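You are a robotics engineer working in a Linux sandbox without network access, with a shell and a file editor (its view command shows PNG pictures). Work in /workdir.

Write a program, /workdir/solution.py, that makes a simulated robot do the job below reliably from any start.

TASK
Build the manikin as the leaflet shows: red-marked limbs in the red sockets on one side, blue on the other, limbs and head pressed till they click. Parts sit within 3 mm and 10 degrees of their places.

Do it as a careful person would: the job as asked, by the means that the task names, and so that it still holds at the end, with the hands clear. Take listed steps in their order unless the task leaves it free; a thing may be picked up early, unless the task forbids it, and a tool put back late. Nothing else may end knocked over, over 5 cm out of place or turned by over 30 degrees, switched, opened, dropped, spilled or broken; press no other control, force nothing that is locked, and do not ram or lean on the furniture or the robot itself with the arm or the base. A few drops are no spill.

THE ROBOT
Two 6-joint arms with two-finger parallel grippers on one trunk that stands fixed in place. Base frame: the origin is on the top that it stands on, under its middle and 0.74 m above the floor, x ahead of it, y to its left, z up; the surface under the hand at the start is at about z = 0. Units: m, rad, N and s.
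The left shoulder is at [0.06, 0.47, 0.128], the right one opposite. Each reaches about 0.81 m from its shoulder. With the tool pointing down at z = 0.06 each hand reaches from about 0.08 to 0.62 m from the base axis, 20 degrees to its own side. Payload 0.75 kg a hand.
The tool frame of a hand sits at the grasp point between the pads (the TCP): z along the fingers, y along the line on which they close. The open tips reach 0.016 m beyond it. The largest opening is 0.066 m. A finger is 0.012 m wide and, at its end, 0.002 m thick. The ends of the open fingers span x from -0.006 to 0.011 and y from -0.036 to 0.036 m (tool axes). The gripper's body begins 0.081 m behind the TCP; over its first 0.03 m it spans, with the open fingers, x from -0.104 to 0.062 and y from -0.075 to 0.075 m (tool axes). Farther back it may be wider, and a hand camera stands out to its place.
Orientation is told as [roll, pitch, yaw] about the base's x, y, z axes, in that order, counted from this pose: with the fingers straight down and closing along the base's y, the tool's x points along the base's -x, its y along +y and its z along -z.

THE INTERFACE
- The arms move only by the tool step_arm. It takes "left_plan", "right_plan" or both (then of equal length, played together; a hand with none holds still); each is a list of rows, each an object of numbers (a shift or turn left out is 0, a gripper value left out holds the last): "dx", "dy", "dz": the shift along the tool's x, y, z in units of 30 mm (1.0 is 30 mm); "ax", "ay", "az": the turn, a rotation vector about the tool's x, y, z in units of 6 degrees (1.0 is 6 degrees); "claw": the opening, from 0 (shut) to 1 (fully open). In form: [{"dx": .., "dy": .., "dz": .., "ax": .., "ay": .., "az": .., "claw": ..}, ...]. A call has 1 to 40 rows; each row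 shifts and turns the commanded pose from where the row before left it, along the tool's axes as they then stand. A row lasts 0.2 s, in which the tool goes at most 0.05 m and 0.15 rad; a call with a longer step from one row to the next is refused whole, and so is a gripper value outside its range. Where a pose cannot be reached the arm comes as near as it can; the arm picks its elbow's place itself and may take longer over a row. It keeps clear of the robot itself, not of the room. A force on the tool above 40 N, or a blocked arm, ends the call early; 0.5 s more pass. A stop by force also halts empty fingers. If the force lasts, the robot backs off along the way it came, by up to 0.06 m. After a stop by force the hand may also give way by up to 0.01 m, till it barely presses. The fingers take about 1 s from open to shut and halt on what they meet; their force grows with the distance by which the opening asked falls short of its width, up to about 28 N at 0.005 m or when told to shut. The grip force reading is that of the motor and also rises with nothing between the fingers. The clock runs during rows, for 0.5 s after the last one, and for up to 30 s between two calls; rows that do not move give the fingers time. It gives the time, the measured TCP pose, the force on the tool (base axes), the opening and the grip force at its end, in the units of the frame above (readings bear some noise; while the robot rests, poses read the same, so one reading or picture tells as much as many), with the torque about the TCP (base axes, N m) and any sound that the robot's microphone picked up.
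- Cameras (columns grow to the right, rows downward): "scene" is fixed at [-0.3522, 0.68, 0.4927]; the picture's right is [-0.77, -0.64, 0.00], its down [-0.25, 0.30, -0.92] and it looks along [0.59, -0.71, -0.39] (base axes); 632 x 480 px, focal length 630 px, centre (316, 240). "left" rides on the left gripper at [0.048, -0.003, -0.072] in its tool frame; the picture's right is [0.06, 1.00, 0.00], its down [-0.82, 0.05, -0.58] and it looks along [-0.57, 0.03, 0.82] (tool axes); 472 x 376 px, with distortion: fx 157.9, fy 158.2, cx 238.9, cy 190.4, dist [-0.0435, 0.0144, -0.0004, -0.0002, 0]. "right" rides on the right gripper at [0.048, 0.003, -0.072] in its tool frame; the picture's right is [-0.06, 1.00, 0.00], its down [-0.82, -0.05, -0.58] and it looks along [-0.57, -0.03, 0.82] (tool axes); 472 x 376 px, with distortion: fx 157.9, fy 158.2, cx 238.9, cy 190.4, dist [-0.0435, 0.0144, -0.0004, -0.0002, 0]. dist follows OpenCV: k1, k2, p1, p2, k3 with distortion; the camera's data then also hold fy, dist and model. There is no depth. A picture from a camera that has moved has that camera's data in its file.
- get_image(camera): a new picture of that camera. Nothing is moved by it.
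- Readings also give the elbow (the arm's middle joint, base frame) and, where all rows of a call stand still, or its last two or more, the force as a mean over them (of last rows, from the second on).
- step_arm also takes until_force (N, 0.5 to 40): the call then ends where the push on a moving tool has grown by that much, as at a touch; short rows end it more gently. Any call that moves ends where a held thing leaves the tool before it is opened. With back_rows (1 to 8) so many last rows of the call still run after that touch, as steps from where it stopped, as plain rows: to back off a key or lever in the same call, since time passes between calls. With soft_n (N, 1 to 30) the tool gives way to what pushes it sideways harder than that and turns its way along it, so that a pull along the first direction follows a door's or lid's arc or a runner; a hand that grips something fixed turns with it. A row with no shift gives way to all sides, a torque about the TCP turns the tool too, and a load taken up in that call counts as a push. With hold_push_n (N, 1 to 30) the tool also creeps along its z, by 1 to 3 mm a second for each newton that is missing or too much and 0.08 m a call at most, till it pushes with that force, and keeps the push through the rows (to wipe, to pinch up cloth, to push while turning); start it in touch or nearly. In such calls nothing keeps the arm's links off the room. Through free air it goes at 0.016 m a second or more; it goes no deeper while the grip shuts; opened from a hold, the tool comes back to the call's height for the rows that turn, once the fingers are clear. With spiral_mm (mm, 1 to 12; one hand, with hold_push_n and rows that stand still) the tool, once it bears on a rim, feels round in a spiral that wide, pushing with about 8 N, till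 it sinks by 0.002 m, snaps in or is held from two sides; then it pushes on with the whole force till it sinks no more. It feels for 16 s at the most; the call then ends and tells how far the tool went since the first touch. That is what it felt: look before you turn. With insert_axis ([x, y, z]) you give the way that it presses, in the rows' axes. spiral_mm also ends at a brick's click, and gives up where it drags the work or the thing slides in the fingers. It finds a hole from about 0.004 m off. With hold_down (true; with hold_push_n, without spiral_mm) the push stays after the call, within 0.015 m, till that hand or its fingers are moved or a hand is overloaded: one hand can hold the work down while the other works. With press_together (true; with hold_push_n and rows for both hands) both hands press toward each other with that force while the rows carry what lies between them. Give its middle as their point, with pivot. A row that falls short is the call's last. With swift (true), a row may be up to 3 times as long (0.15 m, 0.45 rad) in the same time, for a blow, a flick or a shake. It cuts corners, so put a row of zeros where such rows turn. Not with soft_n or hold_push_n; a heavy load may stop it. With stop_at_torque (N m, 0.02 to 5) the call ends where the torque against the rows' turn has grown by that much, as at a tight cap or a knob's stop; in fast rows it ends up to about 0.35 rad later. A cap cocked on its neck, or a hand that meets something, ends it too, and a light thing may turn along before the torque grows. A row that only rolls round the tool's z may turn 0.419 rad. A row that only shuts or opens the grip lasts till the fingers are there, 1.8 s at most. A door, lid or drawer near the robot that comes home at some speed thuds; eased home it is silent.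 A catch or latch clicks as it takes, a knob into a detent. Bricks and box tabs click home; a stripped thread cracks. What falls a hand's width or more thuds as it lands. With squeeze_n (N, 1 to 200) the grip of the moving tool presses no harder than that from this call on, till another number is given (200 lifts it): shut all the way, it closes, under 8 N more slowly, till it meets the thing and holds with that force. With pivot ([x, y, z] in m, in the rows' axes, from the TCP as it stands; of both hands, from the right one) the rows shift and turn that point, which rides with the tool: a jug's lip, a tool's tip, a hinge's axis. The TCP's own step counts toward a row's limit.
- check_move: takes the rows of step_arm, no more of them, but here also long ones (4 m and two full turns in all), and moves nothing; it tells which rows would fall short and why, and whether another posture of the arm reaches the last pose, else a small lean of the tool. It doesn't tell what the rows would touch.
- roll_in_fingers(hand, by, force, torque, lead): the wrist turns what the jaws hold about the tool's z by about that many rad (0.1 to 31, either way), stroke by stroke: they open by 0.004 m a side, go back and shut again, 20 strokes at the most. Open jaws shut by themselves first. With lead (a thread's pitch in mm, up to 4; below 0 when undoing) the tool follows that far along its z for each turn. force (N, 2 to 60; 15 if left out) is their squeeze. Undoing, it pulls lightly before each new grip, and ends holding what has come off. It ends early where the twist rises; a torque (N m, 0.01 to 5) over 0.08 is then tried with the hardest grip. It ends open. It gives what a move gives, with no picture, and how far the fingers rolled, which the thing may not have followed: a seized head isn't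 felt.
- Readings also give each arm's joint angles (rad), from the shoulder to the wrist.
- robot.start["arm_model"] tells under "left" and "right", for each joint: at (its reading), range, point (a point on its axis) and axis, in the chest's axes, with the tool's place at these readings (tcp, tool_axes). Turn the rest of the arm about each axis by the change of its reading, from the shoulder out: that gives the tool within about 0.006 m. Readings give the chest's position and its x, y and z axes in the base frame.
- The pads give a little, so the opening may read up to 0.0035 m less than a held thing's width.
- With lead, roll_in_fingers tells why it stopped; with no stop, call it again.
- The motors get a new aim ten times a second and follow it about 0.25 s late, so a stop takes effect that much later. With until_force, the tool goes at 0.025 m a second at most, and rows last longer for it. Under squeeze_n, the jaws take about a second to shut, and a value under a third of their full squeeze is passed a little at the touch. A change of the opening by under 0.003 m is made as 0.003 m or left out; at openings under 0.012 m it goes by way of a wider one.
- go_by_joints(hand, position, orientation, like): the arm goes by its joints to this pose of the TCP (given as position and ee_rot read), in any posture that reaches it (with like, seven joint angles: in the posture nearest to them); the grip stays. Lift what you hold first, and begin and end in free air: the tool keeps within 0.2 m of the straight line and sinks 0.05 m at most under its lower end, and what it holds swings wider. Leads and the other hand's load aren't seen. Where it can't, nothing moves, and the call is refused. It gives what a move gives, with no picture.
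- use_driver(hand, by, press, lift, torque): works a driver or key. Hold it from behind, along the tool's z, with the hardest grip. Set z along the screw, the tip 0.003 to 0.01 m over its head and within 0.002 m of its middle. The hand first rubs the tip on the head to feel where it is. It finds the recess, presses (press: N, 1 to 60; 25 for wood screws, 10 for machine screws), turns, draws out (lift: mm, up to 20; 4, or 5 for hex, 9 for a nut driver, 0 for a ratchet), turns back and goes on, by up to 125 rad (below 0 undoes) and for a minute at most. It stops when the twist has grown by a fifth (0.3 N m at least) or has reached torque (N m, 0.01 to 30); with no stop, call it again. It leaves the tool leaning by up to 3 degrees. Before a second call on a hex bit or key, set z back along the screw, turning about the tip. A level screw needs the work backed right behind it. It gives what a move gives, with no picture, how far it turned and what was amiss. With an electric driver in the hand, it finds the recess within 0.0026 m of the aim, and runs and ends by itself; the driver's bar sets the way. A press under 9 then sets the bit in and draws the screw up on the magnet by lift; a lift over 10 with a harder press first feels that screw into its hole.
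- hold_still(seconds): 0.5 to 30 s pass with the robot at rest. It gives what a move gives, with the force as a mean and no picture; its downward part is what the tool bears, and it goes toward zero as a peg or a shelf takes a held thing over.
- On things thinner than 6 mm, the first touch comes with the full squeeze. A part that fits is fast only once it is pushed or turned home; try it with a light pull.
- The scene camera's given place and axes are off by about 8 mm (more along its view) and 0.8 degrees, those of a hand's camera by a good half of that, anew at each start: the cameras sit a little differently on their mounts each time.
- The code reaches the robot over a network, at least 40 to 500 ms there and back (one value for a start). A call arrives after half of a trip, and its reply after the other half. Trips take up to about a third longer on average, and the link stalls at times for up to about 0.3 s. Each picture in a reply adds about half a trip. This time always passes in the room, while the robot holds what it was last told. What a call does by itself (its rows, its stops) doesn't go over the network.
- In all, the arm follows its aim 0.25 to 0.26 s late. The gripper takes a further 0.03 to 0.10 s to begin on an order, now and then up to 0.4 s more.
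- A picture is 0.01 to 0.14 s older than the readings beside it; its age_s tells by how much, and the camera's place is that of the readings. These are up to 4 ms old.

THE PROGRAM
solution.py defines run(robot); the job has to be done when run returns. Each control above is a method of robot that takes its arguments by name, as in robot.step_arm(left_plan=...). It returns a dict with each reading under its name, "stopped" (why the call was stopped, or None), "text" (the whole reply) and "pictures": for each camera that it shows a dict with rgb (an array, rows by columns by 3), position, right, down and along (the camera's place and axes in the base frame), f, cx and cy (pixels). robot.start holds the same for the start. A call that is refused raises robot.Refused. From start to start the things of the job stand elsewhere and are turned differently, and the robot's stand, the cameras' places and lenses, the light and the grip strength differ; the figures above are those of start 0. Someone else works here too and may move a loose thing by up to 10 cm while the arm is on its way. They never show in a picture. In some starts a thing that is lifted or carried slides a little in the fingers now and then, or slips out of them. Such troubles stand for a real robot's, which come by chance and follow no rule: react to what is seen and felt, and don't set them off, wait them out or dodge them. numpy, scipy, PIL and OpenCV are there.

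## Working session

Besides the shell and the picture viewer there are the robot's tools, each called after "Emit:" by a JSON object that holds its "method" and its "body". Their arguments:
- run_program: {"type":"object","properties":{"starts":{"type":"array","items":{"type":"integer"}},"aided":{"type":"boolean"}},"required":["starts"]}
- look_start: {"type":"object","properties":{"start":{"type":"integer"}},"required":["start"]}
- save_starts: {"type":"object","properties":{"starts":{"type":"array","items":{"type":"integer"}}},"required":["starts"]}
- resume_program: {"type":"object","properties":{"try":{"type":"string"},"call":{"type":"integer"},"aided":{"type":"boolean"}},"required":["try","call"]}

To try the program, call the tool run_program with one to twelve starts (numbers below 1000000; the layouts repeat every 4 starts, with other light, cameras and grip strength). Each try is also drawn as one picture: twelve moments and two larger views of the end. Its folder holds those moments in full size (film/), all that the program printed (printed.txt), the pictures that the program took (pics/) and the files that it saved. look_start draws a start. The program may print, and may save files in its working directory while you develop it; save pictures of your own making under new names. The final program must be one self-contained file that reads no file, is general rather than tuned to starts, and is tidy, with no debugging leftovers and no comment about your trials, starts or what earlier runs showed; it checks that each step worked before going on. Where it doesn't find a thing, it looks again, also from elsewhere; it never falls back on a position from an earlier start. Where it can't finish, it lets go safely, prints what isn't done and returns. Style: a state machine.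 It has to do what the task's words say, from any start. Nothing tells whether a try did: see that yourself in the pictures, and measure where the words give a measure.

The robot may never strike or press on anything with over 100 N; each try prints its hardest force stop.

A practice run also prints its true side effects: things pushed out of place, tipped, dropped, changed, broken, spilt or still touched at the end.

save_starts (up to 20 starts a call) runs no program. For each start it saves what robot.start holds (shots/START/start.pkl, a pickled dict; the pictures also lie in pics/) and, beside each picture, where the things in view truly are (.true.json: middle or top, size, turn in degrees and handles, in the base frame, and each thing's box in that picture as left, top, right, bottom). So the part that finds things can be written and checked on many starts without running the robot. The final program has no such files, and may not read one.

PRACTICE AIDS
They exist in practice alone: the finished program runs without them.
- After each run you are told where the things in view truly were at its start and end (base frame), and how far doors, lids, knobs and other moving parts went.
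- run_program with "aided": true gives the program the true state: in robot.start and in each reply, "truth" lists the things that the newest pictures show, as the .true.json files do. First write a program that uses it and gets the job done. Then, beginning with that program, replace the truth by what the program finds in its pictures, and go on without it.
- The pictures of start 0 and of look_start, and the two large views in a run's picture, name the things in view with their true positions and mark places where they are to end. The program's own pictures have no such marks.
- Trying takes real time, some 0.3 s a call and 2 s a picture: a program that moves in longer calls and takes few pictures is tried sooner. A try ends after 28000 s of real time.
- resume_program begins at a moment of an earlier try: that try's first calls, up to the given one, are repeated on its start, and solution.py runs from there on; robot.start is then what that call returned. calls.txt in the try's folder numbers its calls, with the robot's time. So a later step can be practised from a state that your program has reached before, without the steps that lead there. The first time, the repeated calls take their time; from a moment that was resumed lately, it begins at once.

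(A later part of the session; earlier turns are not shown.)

View /workdir/v/s0.png

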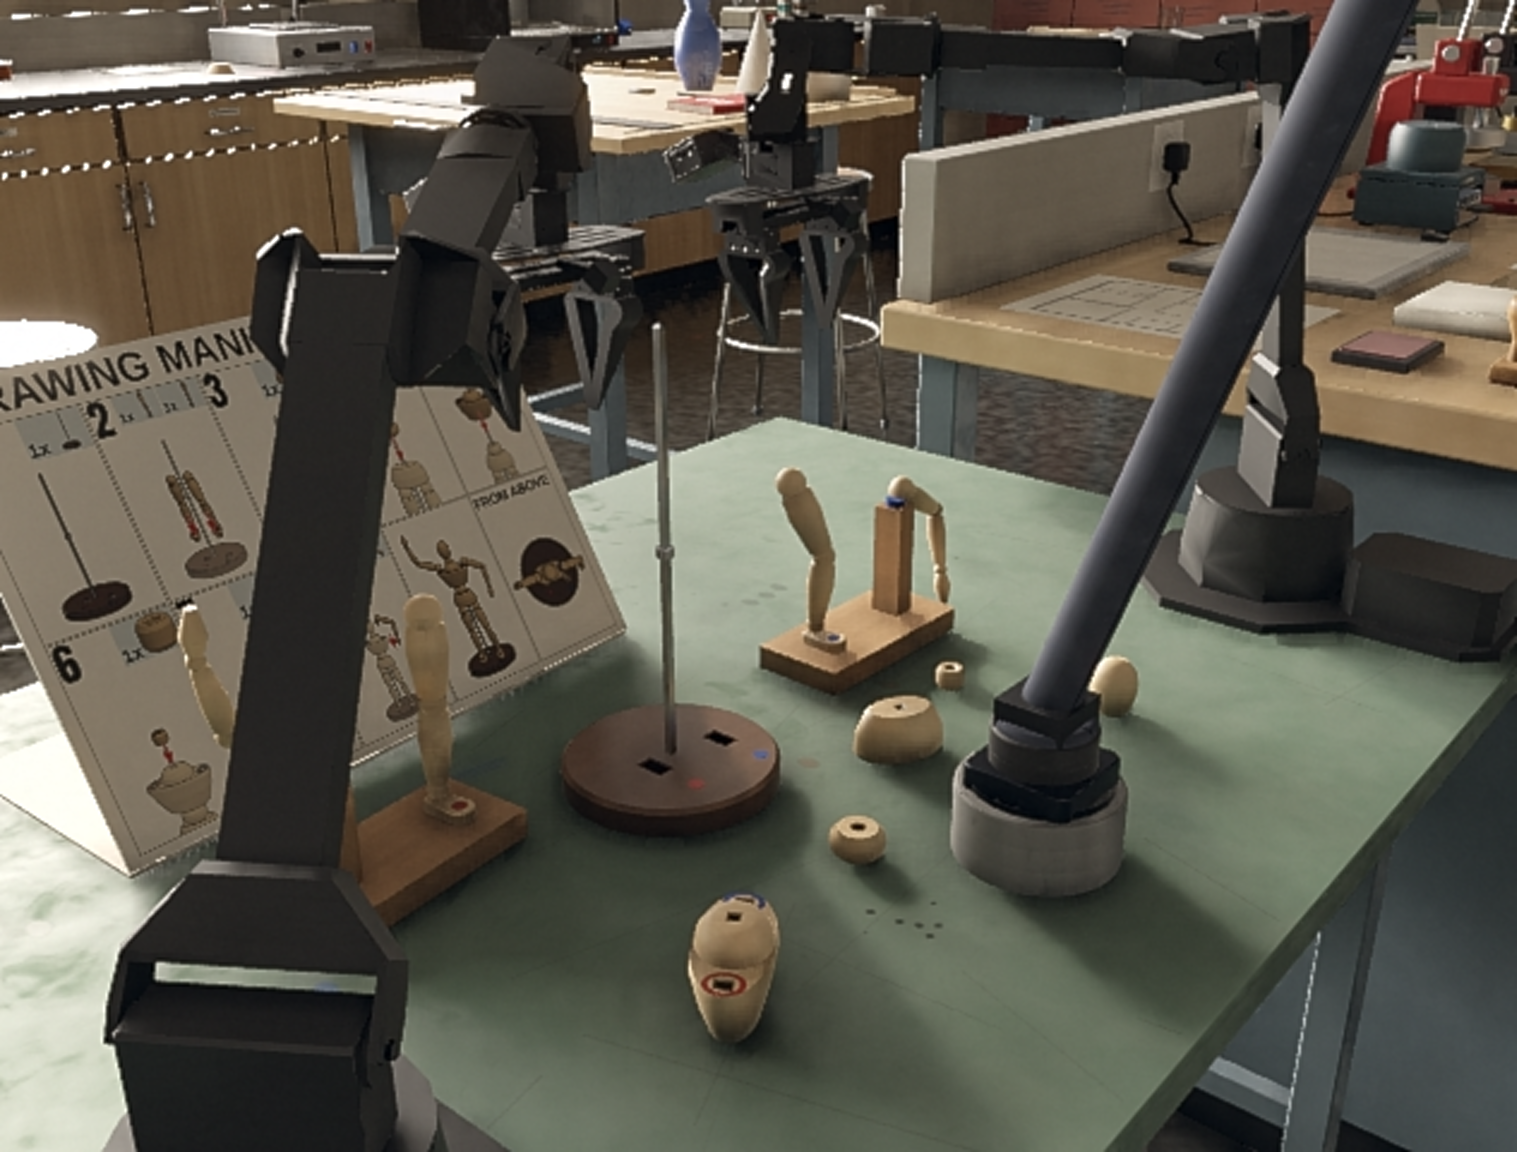

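View /workdir/v/s3.png

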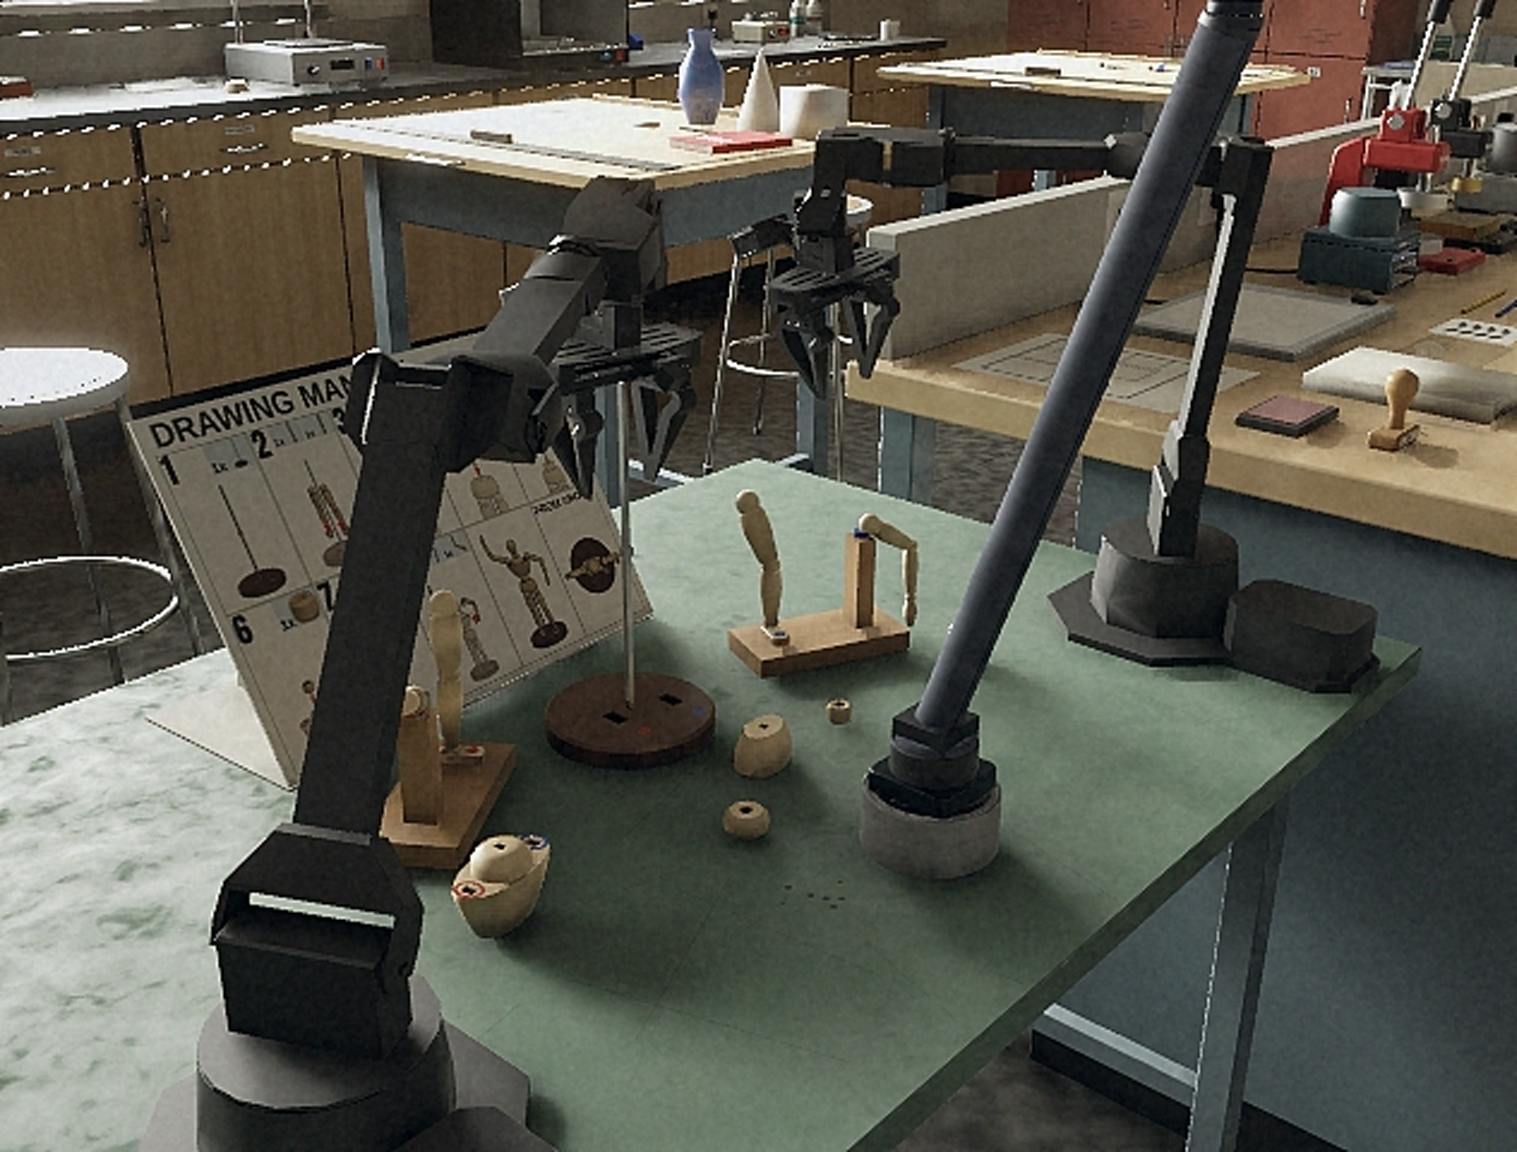

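View /workdir/v/m.png

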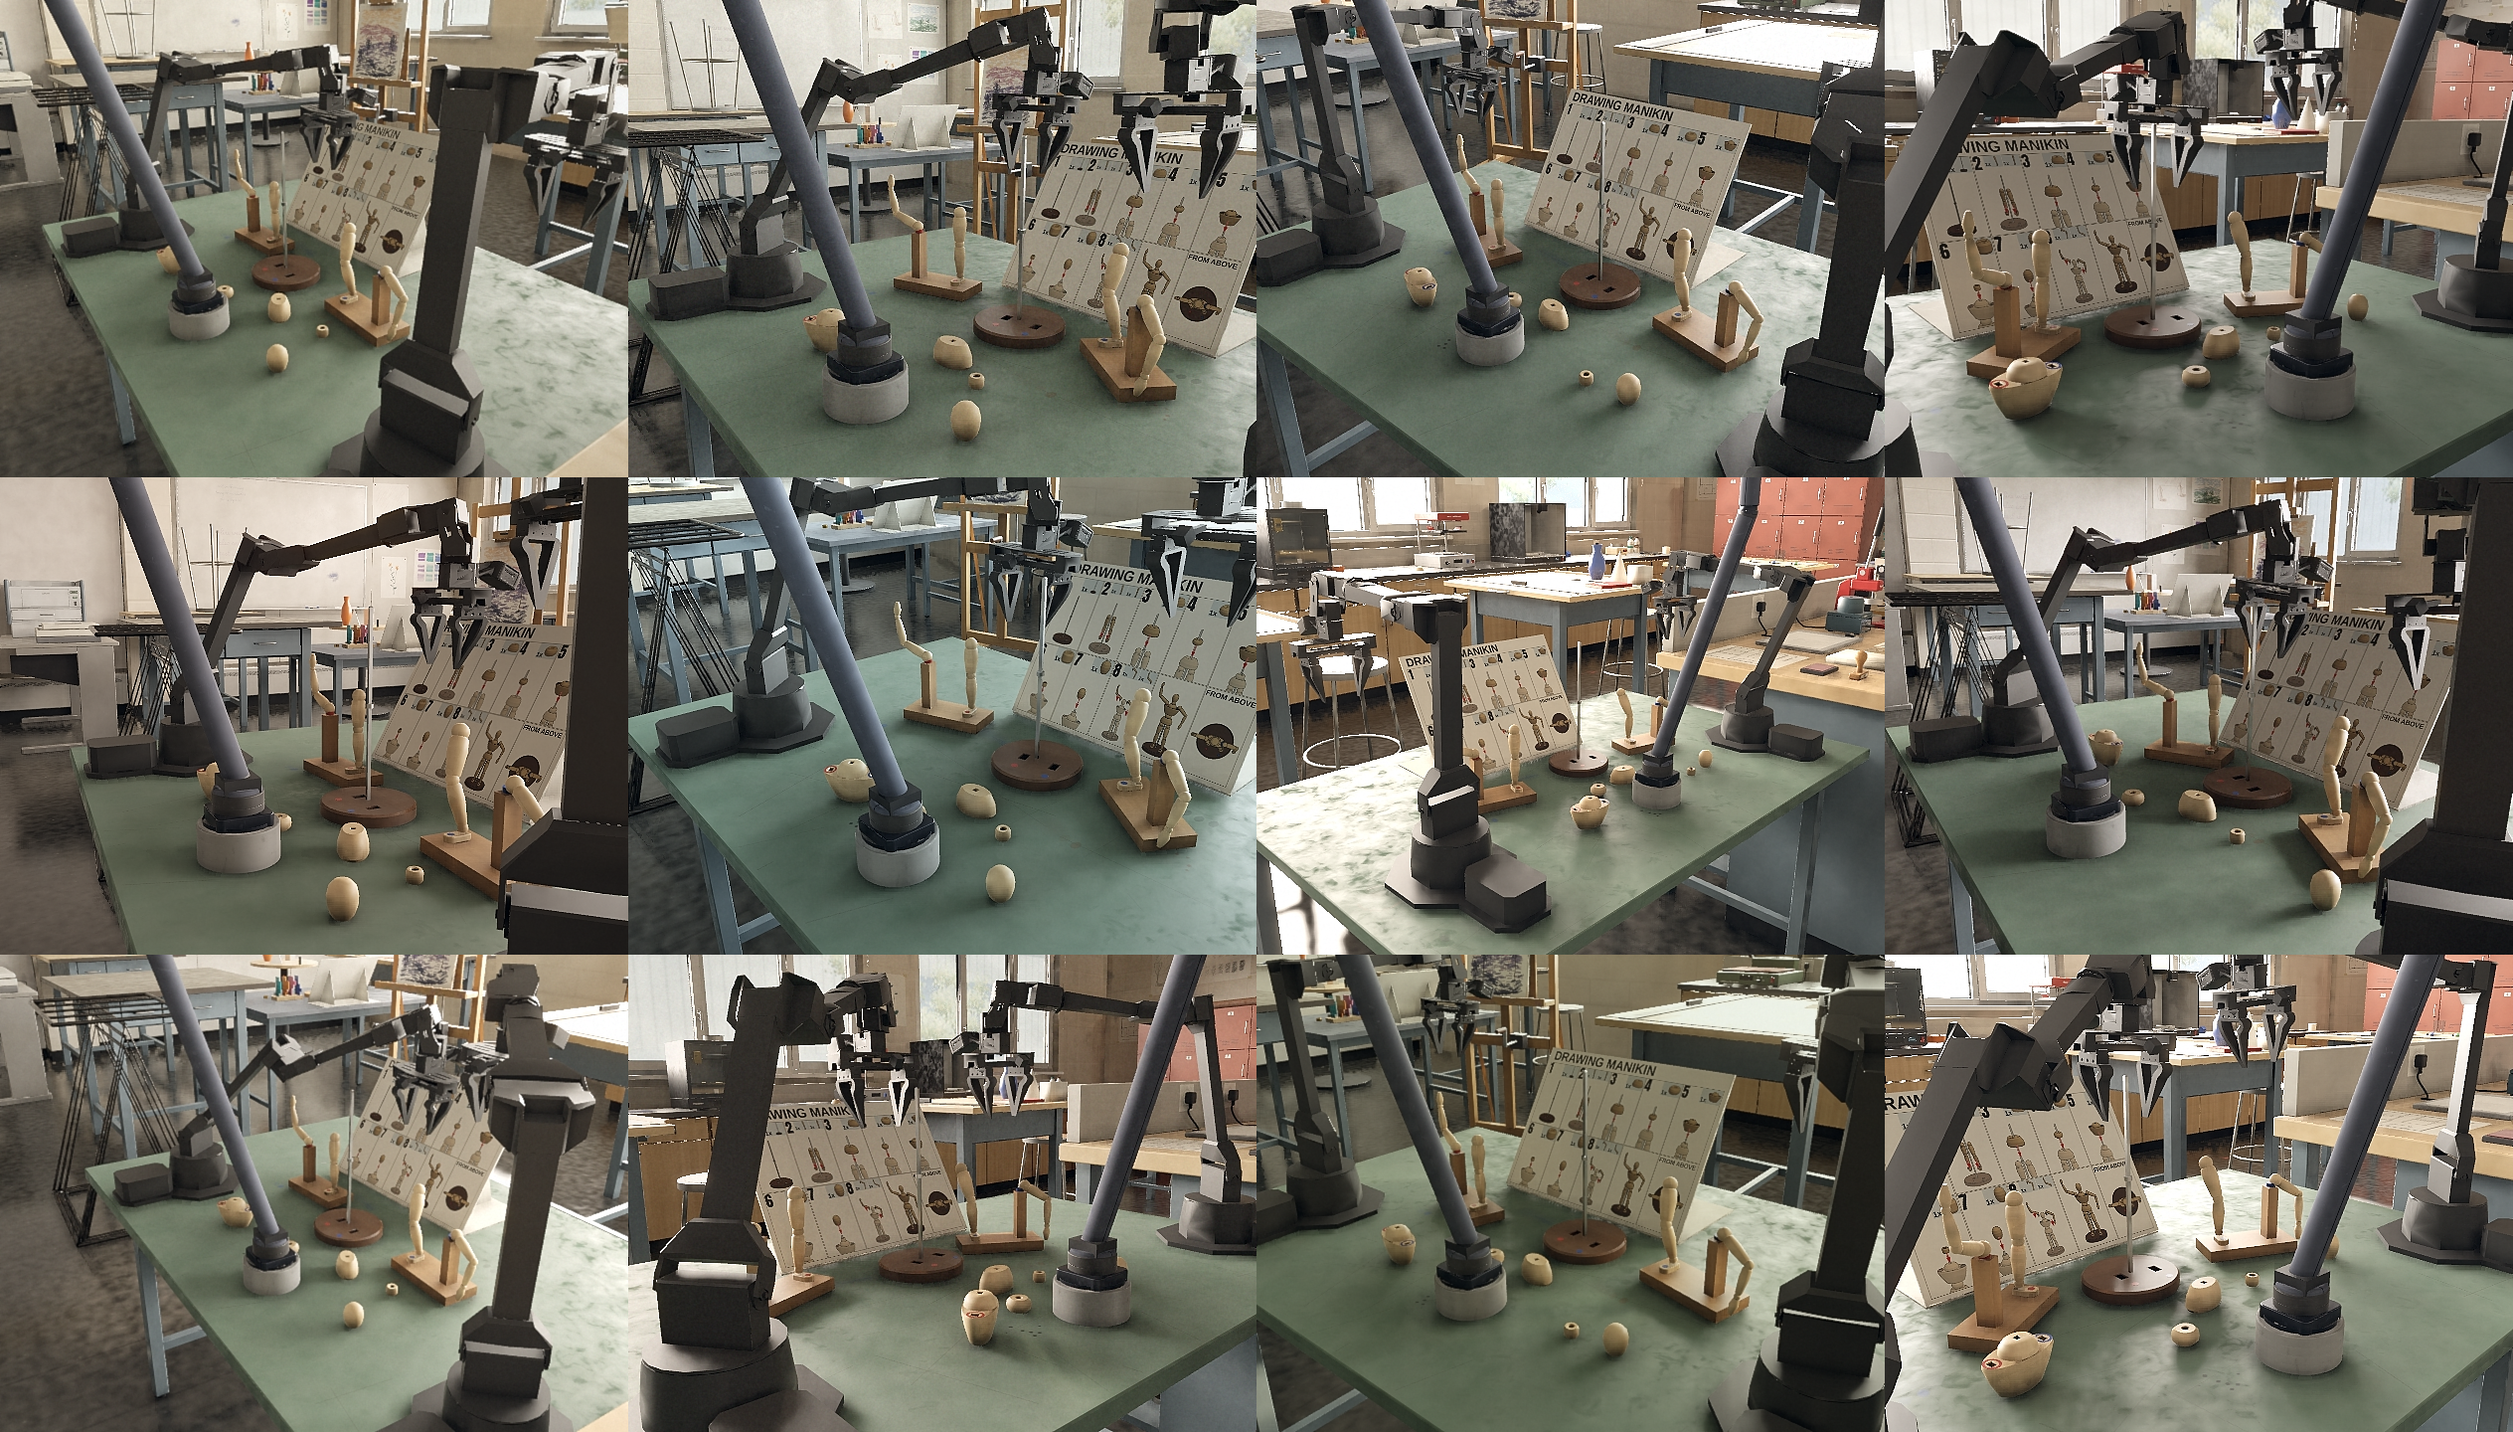

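```bash
cd /workdir; python3 -c "
import json,pickle,numpy as np
for s in range(20):
    d={}
    for c in ['scene','left','right']:
        for t in json.load(open(f'shots/{s}/pics/000_{c}.true.json'))['things']:
            n=t['name'].replace('manikin ','')
            if n=='limb holder': n+='L' if t['centre'][1]>0 else 'R'
            d[n]=t
    st=pickle.load(open(f'shots/{s}/start.pkl','rb'))
    if s<8: print(s,' '.join(f\"{n}:{d[n]['centre'][0]:.3f},{d[n]['centre'][1]:.3f},{d[n]['yaw']:.0f}\" for n in sorted(d)))
    p=st['pictures']
    print('   ',s,st['left_position'],st['right_position'],p['scene']['position'],p['scene']['f'],p['scene']['rgb'].shape,p['left']['f'],p['left']['rgb'].shape,p['left']['cx'],p['left']['cy'],p['left']['dist'], st['chest position'])
"; cat shots/0/pics/000_left.true.json
```

```text
0 bent leg:0.244,-0.094,-91 chest:0.040,0.226,-58 hanging arm:0.235,-0.216,-91 head:0.047,-0.185,-123 leaflet:0.485,0.155,-88 limb holderL:0.268,0.263,-85 limb holderR:0.242,-0.151,-91 neck:0.156,-0.145,-112 pelvis:0.131,-0.045,-117 raised arm:0.261,0.333,-85 stand:0.220,0.080,-89 straight leg:0.270,0.218,-85 waist ball:0.079,0.071,-81
    0 [0.3494, 0.0502, 0.2244] [0.3576, -0.2147, 0.2269] [-0.3522  0.68    0.4927] 630.3 (480, 632, 3) 157.9 (376, 472, 3) 238.9 190.4 [-0.0435  0.0144 -0.0004 -0.0002  0.    ] [-0.0, 0.0001, 0.1281]
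1 bent leg:0.338,-0.088,-121 chest:0.039,0.165,-53 hanging arm:0.267,-0.188,-121 head:0.048,-0.128,-117 leaflet:0.532,0.031,-88 limb holderL:0.318,0.290,-69 limb holderR:0.306,-0.135,-121 neck:0.131,-0.047,-103 pelvis:0.150,0.027,-83 raised arm:0.293,0.356,-69 stand:0.299,0.053,-72 straight leg:0.332,0.247,-69
    1 [0.3432, 0.0778, 0.2503] [0.3446, -0.2358, 0.227] [-0.549  -0.8574  0.4538] 659.4 (480, 632, 3) 157.9 (376, 472, 3) 238.9 190.4 [-0.0435  0.0144 -0.0004 -0.0002  0.    ] [-0.0002, -0.0, 0.128]
2 bent leg:0.232,-0.179,-103 chest:0.016,0.186,-102 hanging arm:0.197,-0.297,-103 head:0.032,-0.230,-91 leaflet:0.443,0.067,-92 limb holderL:0.222,0.245,-107 limb holderR:0.218,-0.235,-103 neck:0.025,-0.164,-94 pelvis:0.111,-0.026,-107 raised arm:0.242,0.313,-107 stand:0.240,-0.018,-97 straight leg:0.206,0.203,-107 waist ball:0.105,0.062,-103
    2 [0.3945, 0.4695, 0.2021] [0.3359, -0.46, 0.329] [-0.4896 -0.7328  0.5366] 588.5 (480, 632, 3) 157.9 (376, 472, 3) 238.9 190.4 [-0.0435  0.0144 -0.0004 -0.0002  0.    ] [-0.0, -0.0, 0.1279]
3 bent leg:0.287,-0.147,-114 chest:0.154,0.269,-79 hanging arm:0.231,-0.256,-114 leaflet:0.509,0.065,-87 limb holderL:0.293,0.209,-56 limb holderR:0.262,-0.198,-114 neck:0.164,-0.104,-115 pelvis:0.166,-0.008,-77 raised arm:0.254,0.268,-56 stand:0.282,0.024,-93 straight leg:0.316,0.171,-56 waist ball:0.108,0.078,-115
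    3 [0.2857, 0.0268, 0.2249] [0.3265, -0.3004, 0.2278] [-0.5479  0.8287  0.624 ] 659.4 (480, 632, 3) 157.9 (376, 472, 3) 238.9 190.4 [-0.0435  0.0144 -0.0004 -0.0002  0.    ] [-0.0, -0.0001, 0.128]
4 bent leg:0.244,-0.094,-91 chest:0.040,0.226,-58 hanging arm:0.235,-0.216,-91 head:0.047,-0.185,-123 leaflet:0.485,0.155,-88 limb holderL:0.268,0.263,-85 limb holderR:0.242,-0.151,-91 neck:0.156,-0.145,-112 pelvis:0.131,-0.045,-117 raised arm:0.261,0.333,-85 stand:0.220,0.080,-89 straight leg:0.270,0.218,-85 waist ball:0.079,0.071,-81
    4 [0.3367, 0.1065, 0.2257] [0.4333, -0.3632, 0.2271] [-0.2741 -0.7659  0.4791] 533.3 (480, 632, 3) 157.9 (376, 472, 3) 238.9 190.4 [-0.0435  0.0144 -0.0004 -0.0002  0.    ] [0.0001, 0.0001, 0.1279]
5 bent leg:0.338,-0.088,-121 chest:0.039,0.165,-53 hanging arm:0.267,-0.188,-121 head:0.048,-0.128,-117 leaflet:0.532,0.031,-88 limb holderL:0.318,0.290,-69 limb holderR:0.306,-0.135,-121 neck:0.131,-0.047,-103 pelvis:0.150,0.027,-83 raised arm:0.293,0.356,-69 stand:0.299,0.053,-72 straight leg:0.332,0.247,-69
    5 [0.3435, 0.0849, 0.2559] [0.2949, -0.1949, 0.2612] [-0.331  -0.5946  0.3663] 622.8 (480, 632, 3) 157.9 (376, 472, 3) 238.9 190.4 [-0.0435  0.0144 -0.0004 -0.0002  0.    ] [0.0001, -0.0002, 0.128]
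6 bent leg:0.232,-0.179,-103 chest:0.016,0.186,-102 hanging arm:0.197,-0.297,-103 head:0.032,-0.230,-91 leaflet:0.443,0.067,-92 limb holderL:0.222,0.245,-107 limb holderR:0.218,-0.235,-103 neck:0.025,-0.164,-94 pelvis:0.111,-0.026,-107 raised arm:0.242,0.313,-107 stand:0.240,-0.018,-97 straight leg:0.206,0.203,-107 waist ball:0.105,0.062,-103
    6 [0.3943, 0.4698, 0.202] [0.2645, -0.4111, 0.3234] [-0.5461 -0.6202  0.5543] 659.4 (480, 632, 3) 157.9 (376, 472, 3) 238.9 190.4 [-0.0435  0.0144 -0.0004 -0.0002  0.    ] [-0.0001, -0.0001, 0.1281]
7 bent leg:0.287,-0.147,-114 chest:0.154,0.269,-79 hanging arm:0.231,-0.256,-114 head:0.152,-0.272,-74 leaflet:0.509,0.065,-87 limb holderL:0.293,0.209,-56 limb holderR:0.262,-0.198,-114 neck:0.164,-0.104,-115 pelvis:0.166,-0.008,-77 raised arm:0.254,0.268,-56 stand:0.282,0.024,-93 straight leg:0.316,0.171,-56 waist ball:0.108,0.078,-115
    7 [0.2874, 0.0161, 0.2246] [0.3267, -0.3173, 0.3195] [-0.4781  0.5372  0.3378] 659.4 (480, 632, 3) 157.9 (376, 472, 3) 238.9 190.4 [-0.0435  0.0144 -0.0004 -0.0002  0.    ] [-0.0002, -0.0, 0.1278]
    8 [0.3444, 0.0773, 0.2246] [0.2851, -0.2094, 0.3121] [-0.2024 -0.6999  0.306 ] 650.6 (480, 632, 3) 157.9 (376, 472, 3) 238.9 190.4 [-0.0435  0.0144 -0.0004 -0.0002  0.    ] [0.0001, 0.0001, 0.1282]
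    9 [0.3336, 0.1127, 0.2257] [0.3046, -0.1792, 0.2956] [-0.3559 -0.5379  0.4754] 641.8 (480, 632, 3) 157.9 (376, 472, 3) 238.9 190.4 [-0.0435  0.0144 -0.0004 -0.0002  0.    ] [0.0, 0.0, 0.1279]
    10 [0.3958, 0.4694, 0.2474] [0.2991, -0.4617, 0.2543] [-0.7317  1.01    0.5753] 659.4 (480, 632, 3) 157.9 (376, 472, 3) 238.9 190.4 [-0.0435  0.0144 -0.0004 -0.0002  0.    ] [-0.0, -0.0001, 0.1281]
    11 [0.3459, 0.068, 0.225] [0.3339, -0.2511, 0.2275] [-0.2807 -0.6524  0.3486] 601.7 (480, 632, 3) 157.9 (376, 472, 3) 238.9 190.4 [-0.0435  0.0144 -0.0004 -0.0002  0.    ] [-0.0002, 0.0001, 0.1281]
    12 [0.3511, 0.0369, 0.2243] [0.2735, -0.2245, 0.3199] [-0.4597 -0.8741  0.6318] 659.4 (480, 632, 3) 157.9 (376, 472, 3) 238.9 190.4 [-0.0435  0.0144 -0.0004 -0.0002  0.    ] [-0.0, 0.0, 0.128]
    13 [0.3403, 0.0917, 0.2516] [0.3171, -0.1541, 0.2551] [-0.4812  0.6475  0.3127] 613.3 (480, 632, 3) 157.9 (376, 472, 3) 238.9 190.4 [-0.0435  0.0144 -0.0004 -0.0002  0.    ] [-0.0, -0.0, 0.1281]
    14 [0.3959, 0.4696, 0.2594] [0.2849, -0.3783, 0.2657] [-0.5391 -0.6213  0.5083] 659.4 (480, 632, 3) 157.9 (376, 472, 3) 238.9 190.4 [-0.0435  0.0144 -0.0004 -0.0002  0.    ] [0.0001, -0.0001, 0.1281]
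    15 [0.2878, 0.0216, 0.254] [0.2725, -0.2261, 0.3132] [-0.4111  0.5581  0.3833] 659.4 (480, 632, 3) 157.9 (376, 472, 3) 238.9 190.4 [-0.0435  0.0144 -0.0004 -0.0002  0.    ] [0.0002, -0.0, 0.128]
    16 [0.3421, 0.0866, 0.2248] [0.3333, -0.2522, 0.2779] [-0.3982 -0.5356  0.4798] 601.1 (480, 632, 3) 157.9 (376, 472, 3) 238.9 190.4 [-0.0435  0.0144 -0.0004 -0.0002  0.    ] [0.0, 0.0001, 0.1281]
    17 [0.327, 0.1336, 0.2526] [0.3508, -0.2267, 0.2476] [-0.2119 -0.6518  0.4034] 608.5 (480, 632, 3) 157.9 (376, 472, 3) 238.9 190.4 [-0.0435  0.0144 -0.0004 -0.0002  0.    ] [-0.0, 0.0001, 0.1281]
    18 [0.3945, 0.4696, 0.2022] [0.281, -0.3106, 0.337] [-0.5439 -0.9792  0.6292] 659.4 (480, 632, 3) 157.9 (376, 472, 3) 238.9 190.4 [-0.0435  0.0144 -0.0004 -0.0002  0.    ] [-0.0001, 0.0, 0.1279]
    19 [0.3456, 0.0735, 0.2508] [0.3347, -0.2499, 0.2272] [-0.4173  0.5579  0.365 ] 642.2 (480, 632, 3) 157.9 (376, 472, 3) 238.9 190.4 [-0.0435  0.0144 -0.0004 -0.0002  0.    ] [-0.0002, 0.0, 0.128]
{"time_s": 0.0, "things": [{"name": "manikin stand", "centre": [0.22, 0.08, 0.149], "size": [0.14, 0.14, 0.297], "yaw": -89.0, "tilt": 0, "foot_top_z": [0.0, 0.297], "box": [209, 0, 325, 77]}, {"name": "manikin pelvis", "centre": [0.131, -0.045, 0.016], "size": [0.064, 0.04, 0.032], "yaw": -117.0, "tilt": 0, "foot_top_z": [0.0, 0.032]}, {"name": "manikin waist ball", "centre": [0.079, 0.071, 0.009], "size": [0.034, 0.034, 0.018], "yaw": -81.0, "tilt": 0, "foot_top_z": [0.0, 0.018]}, {"name": "manikin chest", "centre": [0.04, 0.226, 0.029], "size": [0.086, 0.043, 0.058], "yaw": -58.0, "tilt": 0, "foot_top_z": [0.0, 0.058]}, {"name": "manikin neck", "centre": [0.156, -0.145, 0.008], "size": [0.02, 0.02, 0.015], "yaw": -112.0, "tilt": 0, "foot_top_z": [0.0, 0.015]}, {"name": "straight manikin leg",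 "centre": [0.27, 0.218, 0.084], "size": [0.025, 0.035, 0.153], "yaw": -85.0, "tilt": 0, "foot_top_z": [0.008, 0.161], "box": [350, 27, 490, 77]}, {"name": "bent manikin leg", "centre": [0.244, -0.094, 0.084], "size": [0.035, 0.043, 0.153], "yaw": -91.0, "tilt": 3, "foot_top_z": [0.007, 0.161], "box": [0, -13, 126, 40]}, {"name": "raised manikin arm", "centre": [0.261, 0.333, 0.15], "size": [0.074, 0.02, 0.119], "yaw": -85.0, "tilt": 2, "foot_top_z": [0.089, 0.211]}, {"name": "hanging manikin arm", "centre": [0.235, -0.216, 0.07], "size": [0.067, 0.032, 0.109], "yaw": -91.0, "tilt": 2, "foot_top_z": [0.014, 0.126]}, {"name": "manikin head", "centre": [0.047, -0.185, 0.02], "size": [0.032, 0.032, 0.04], "yaw": -123.0, "tilt": 0, "foot_top_z": [0.0, 0.04]}, {"name": "leaflet", "centre": [0.485, 0.155, 0.133], "size": [0.42, 0.193, 0.265], "yaw": -88.0, "tilt": 0, "foot_top_z": [0.0, 0.265], "box": [140, 140, 442, 360]}, {"name": "limb holder", "centre": [0.242, -0.151, 0.053], "size": [0.15, 0.07, 0.105], "yaw": -91.0, "tilt": 0, "foot_top_z": [0.0, 0.105], "box": [-21, -17, 155, 62]}, {"name": "limb holder", "centre": [0.268, 0.263, 0.053], "size": [0.15, 0.07, 0.105], "yaw": -85.0, "tilt": 0, "foot_top_z": [0.0, 0.105], "box": [324, 14, 473, 95]}]}
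```

View /workdir/runs/002_start1/pics/000_scene.png

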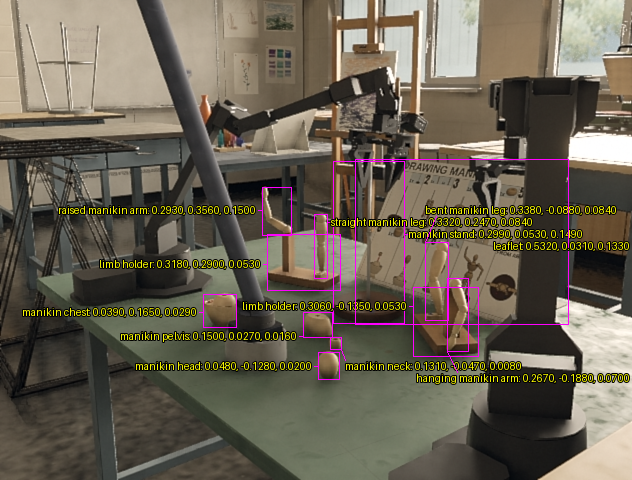

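```bash
cd /workdir; python3 -c "
import cv2,numpy as np
a=cv2.imread('shots/9/pics/000_scene.png')[70:330,372:632]
b=cv2.imread('shots/7/pics/000_scene.png')[110:370,40:300]
cv2.imwrite('v/m.png',cv2.resize(np.hstack([a,b]),None,fx=3.5,fy=3.5,interpolation=cv2.INTER_CUBIC))
"
```

```text
(no output)
```

View /workdir/v/m.png

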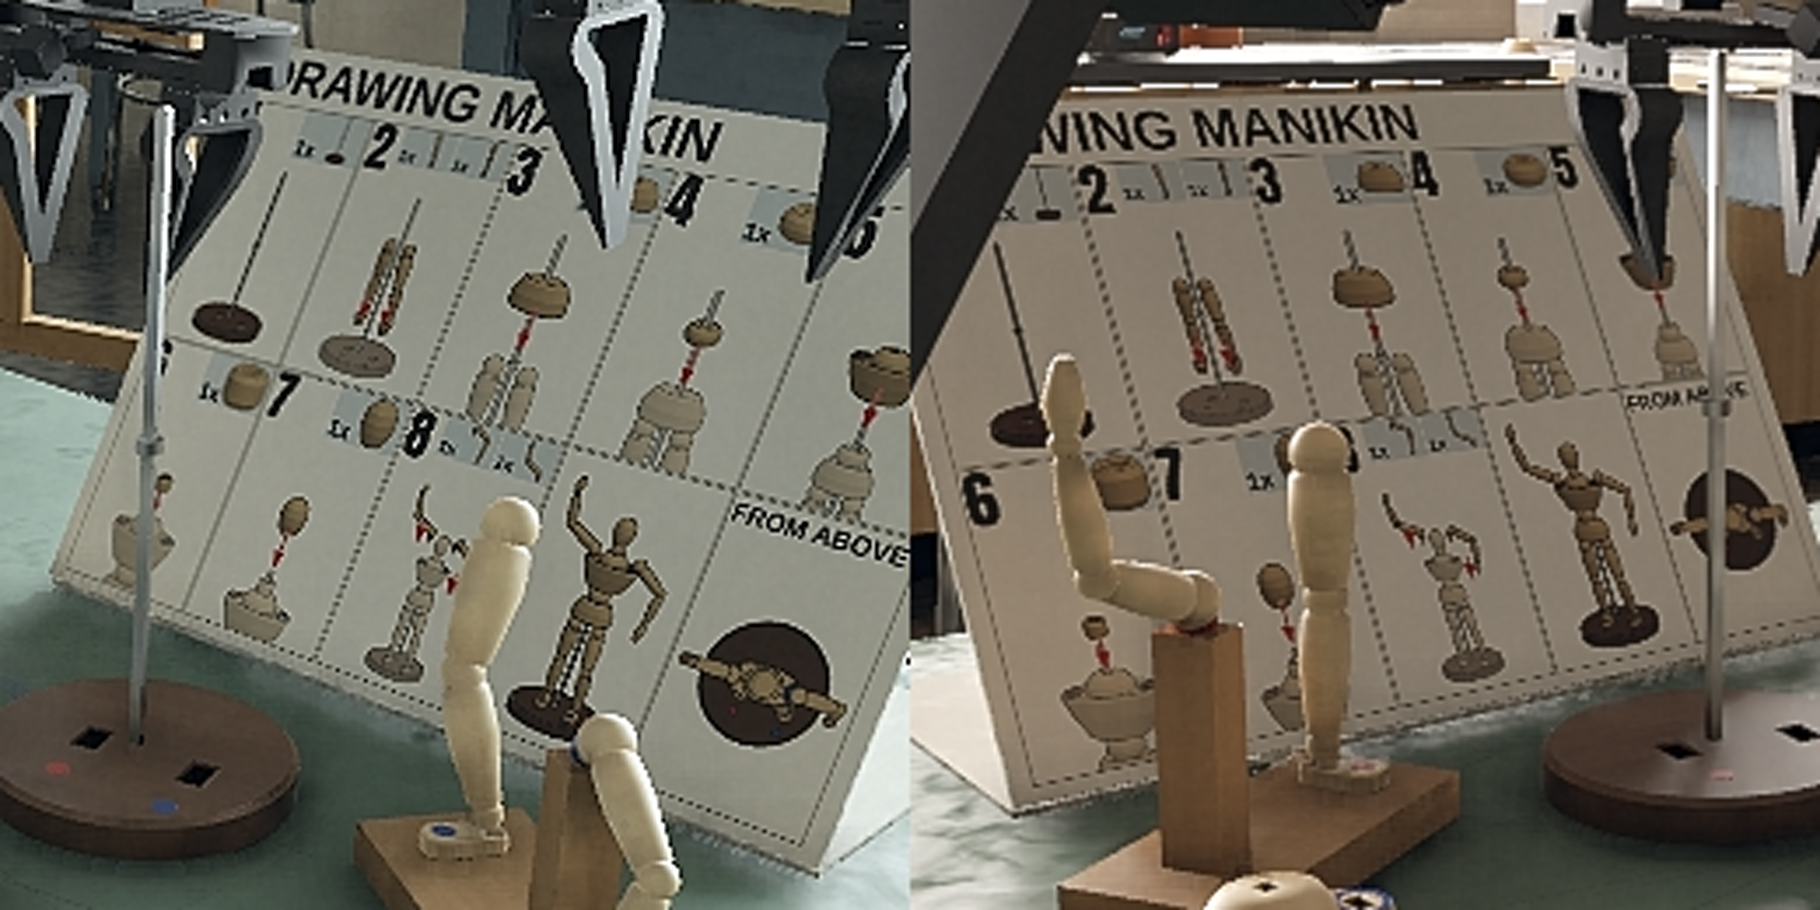

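```bash
cd /workdir; cat > solution.py <<'EOF'
import numpy as np, os, sys, time
def run(robot):
    print(os.getcwd(), os.listdir('.'), os.path.exists('/workdir/shots'), sys.version, os.cpu_count())
    print([m for m in dir(robot) if not m.startswith('_')])
    def show(r):
        print(r['time'], r['left_position'], r['left_ee_rot'], r['left_ft_force'], r['stopped'], list(r.get('pictures',{})))
    show(robot.start)
    print(robot.start.keys())
    r=robot.step_arm(left_plan=[{}]); print(r['text']); print(r.keys())
    for i in range(3): show(robot.step_arm(left_plan=[{}]))
    show(robot.step_arm(left_plan=[{'dz':-1}]*3))
    show(robot.step_arm(left_plan=[{}]))
    for i in range(10): show(robot.step_arm(left_plan=[{'dx':1/30}]))
    for i in range(10): show(robot.step_arm(left_plan=[{'dx':-1/30}]))
    for i in range(10): show(robot.step_arm(left_plan=[{'dy':1/30}]))
    for i in range(10): show(robot.step_arm(left_plan=[{'dy':-1/30}]))
    for i in range(10): show(robot.step_arm(left_plan=[{'dz':1/30}]))
    for i in range(10): show(robot.step_arm(left_plan=[{'dz':-1/30}]))
    r=robot.get_image(camera='left'); print(r['text'], r.keys())
    r=robot.check_move(left_plan=[{'dx':-20}]); print(r)
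    r=robot.hold_still(seconds=1); print(r['text'])
    print(robot.start['truth'])
EOF
```

```text
(no output)
```

Emit:
{"method": "run_program", "body": {"starts": [2], "aided": true}}

```text
start 2: the program ran to its end; ended at 59 s after 69 calls; force stops 0; side effects: none; picture: runs/003_start2/film.png
truly, at the start (base frame, m): manikin stand middle [0.24, -0.018, 0.149], turned -97.0 degrees; manikin pelvis middle [0.111, -0.026, 0.016], turned -107.0 degrees; manikin waist ball middle [0.105, 0.062, 0.009], turned -103.0 degrees; manikin chest middle [0.016, 0.186, 0.029], turned -102.0 degrees; manikin neck middle [0.025, -0.164, 0.008], turned -94.0 degrees; straight manikin leg middle [0.206, 0.203, 0.084], turned -107.0 degrees; bent manikin leg middle [0.232, -0.179, 0.084], turned -103.0 degrees; raised manikin arm middle [0.242, 0.313, 0.15], turned -107.0 degrees; hanging manikin arm middle [0.197, -0.297, 0.07], turned -103.0 degrees; manikin head middle [0.032, -0.23, 0.02], turned -91.0 degrees; limb holder middle [0.222, 0.245, 0.053], turned -107.0 degrees; limb holder middle [0.218, -0.235, 0.053], turned -103.0 degrees; leaflet middle [0.443, 0.067, 0.133], turned -92.0 degrees
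truly, at the end (base frame, m): manikin stand middle [0.24, -0.018, 0.149], turned -97.0 degrees; manikin pelvis middle [0.111, -0.026, 0.016], turned -107.0 degrees; manikin waist ball middle [0.105, 0.062, 0.009], turned -103.0 degrees; manikin chest middle [0.016, 0.186, 0.029], turned -102.0 degrees; manikin neck middle [0.025, -0.164, 0.008], turned -94.0 degrees; straight manikin leg middle [0.206, 0.203, 0.084], turned -107.0 degrees; bent manikin leg middle [0.232, -0.179, 0.084], turned -103.0 degrees; raised manikin arm middle [0.242, 0.313, 0.15], turned -107.0 degrees; hanging manikin arm middle [0.197, -0.297, 0.07], turned -103.0 degrees; manikin head middle [0.032, -0.23, 0.02], turned -91.0 degrees; limb holder middle [0.222, 0.245, 0.053], turned -107.0 degrees; limb holder middle [0.218, -0.235, 0.053], turned -103.0 degrees
, -0.07, -0.07]
left_gripper_width: 0.0661
left_grasp_force: 0.1
left_joint angles: [0.0, -0.044, 0.0, 1.417, 0.0, 1.796, -0.005]
left_elbow: [0.1061, 0.47, 0.4301]
right_position: [0.3359, -0.4602, 0.3287]
right_ee_rot: [-0.004, 0.017, 0.0]
right_ft_force: [-0.3, -0.8, 1.0]
right_mean force: [-0.09, -0.01, 0.18]
right_moment: [0.01, -0.01, 0.0]
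right_gripper_width: 0.0661
right_grasp_force: 0.1
right_joint angles: [0.038, -0.213, 0.0, 1.463, -0.003, 1.911, 0.037]
right_elbow: [0.0549, -0.47, 0.434]
chest position: [-0.0, -0.0, 0.1279]
chest axes: [[1.0, 0.0, 0.0], [0.0, 1.0, 0.0], [0.0, 0.0, 1.0]]
[{'name': 'manikin stand', 'centre': [0.24, -0.018, 0.149], 'size': [0.14, 0.14, 0.297], 'yaw': -97.0, 'tilt': 0, 'foot_top_z': [0.0, 0.297]}, {'name': 'manikin pelvis', 'centre': [0.111, -0.026, 0.016], 'size': [0.064, 0.04, 0.032], 'yaw': -107.0, 'tilt': 0, 'foot_top_z': [0.0, 0.032]}, {'name': 'manikin waist ball', 'centre': [0.105, 0.062, 0.009], 'size': [0.034, 0.034, 0.018], 'yaw': -103.0, 'tilt': 0, 'foot_top_z': [0.0, 0.018]}, {'name': 'manikin chest', 'centre': [0.016, 0.186, 0.029], 'size': [0.086, 0.043, 0.058], 'yaw': -102.0, 'tilt': 0, 'foot_top_z': [0.0, 0.058]}, {'name': 'manikin neck', 'centre': [0.025, -0.164, 0.008], 'size': [0.02, 0.02, 0.015], 'yaw': -94.0, 'tilt': 0, 'foot_top_z': [0.0, 0.015]}, {'name': 'straight manikin leg', 'centre': [0.206, 0.203, 0.084], 'size': [0.025, 0.035, 0.153], 'yaw': -107.0, 'tilt': 0, 'foot_top_z': [0.008, 0.161]}, {'name': 'bent manikin leg', 'centre': [0.232, -0.179, 0.084], 'size': [0.035, 0.043, 0.153], 'yaw': -103.0, 'tilt': 3, 'foot_top_z': [0.007, 0.161]}, {'name': 'raised manikin arm', 'centre': [0.242, 0.313, 0.15], 'size': [0.074, 0.02, 0.119], 'yaw': -107.0, 'tilt': 2, 'foot_top_z': [0.089, 0.211]}, {'name': 'hanging manikin arm', 'centre': [0.197, -0.297, 0.07], 'size': [0.067, 0.032, 0.109], 'yaw': -103.0, 'tilt': 2, 'foot_top_z': [0.014, 0.126]}, {'name': 'manikin head', 'centre': [0.032, -0.23, 0.02], 'size': [0.032, 0.032, 0.04], 'yaw': -91.0, 'tilt': 0, 'foot_top_z': [0.0, 0.04]}, {'name': 'limb holder', 'centre': [0.222, 0.245, 0.053], 'size': [0.15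, 0.07, 0.105], 'yaw': -107.0, 'tilt': 0, 'foot_top_z': [0.0, 0.105]}, {'name': 'limb holder', 'centre': [0.218, -0.235, 0.053], 'size': [0.15, 0.07, 0.105], 'yaw': -103.0, 'tilt': 0, 'foot_top_z': [0.0, 0.105]}, {'name': 'leaflet', 'centre': [0.443, 0.067, 0.133], 'size': [0.42, 0.193, 0.265], 'yaw': -92.0, 'tilt': 0, 'foot_top_z': [0.0, 0.265]}]
```

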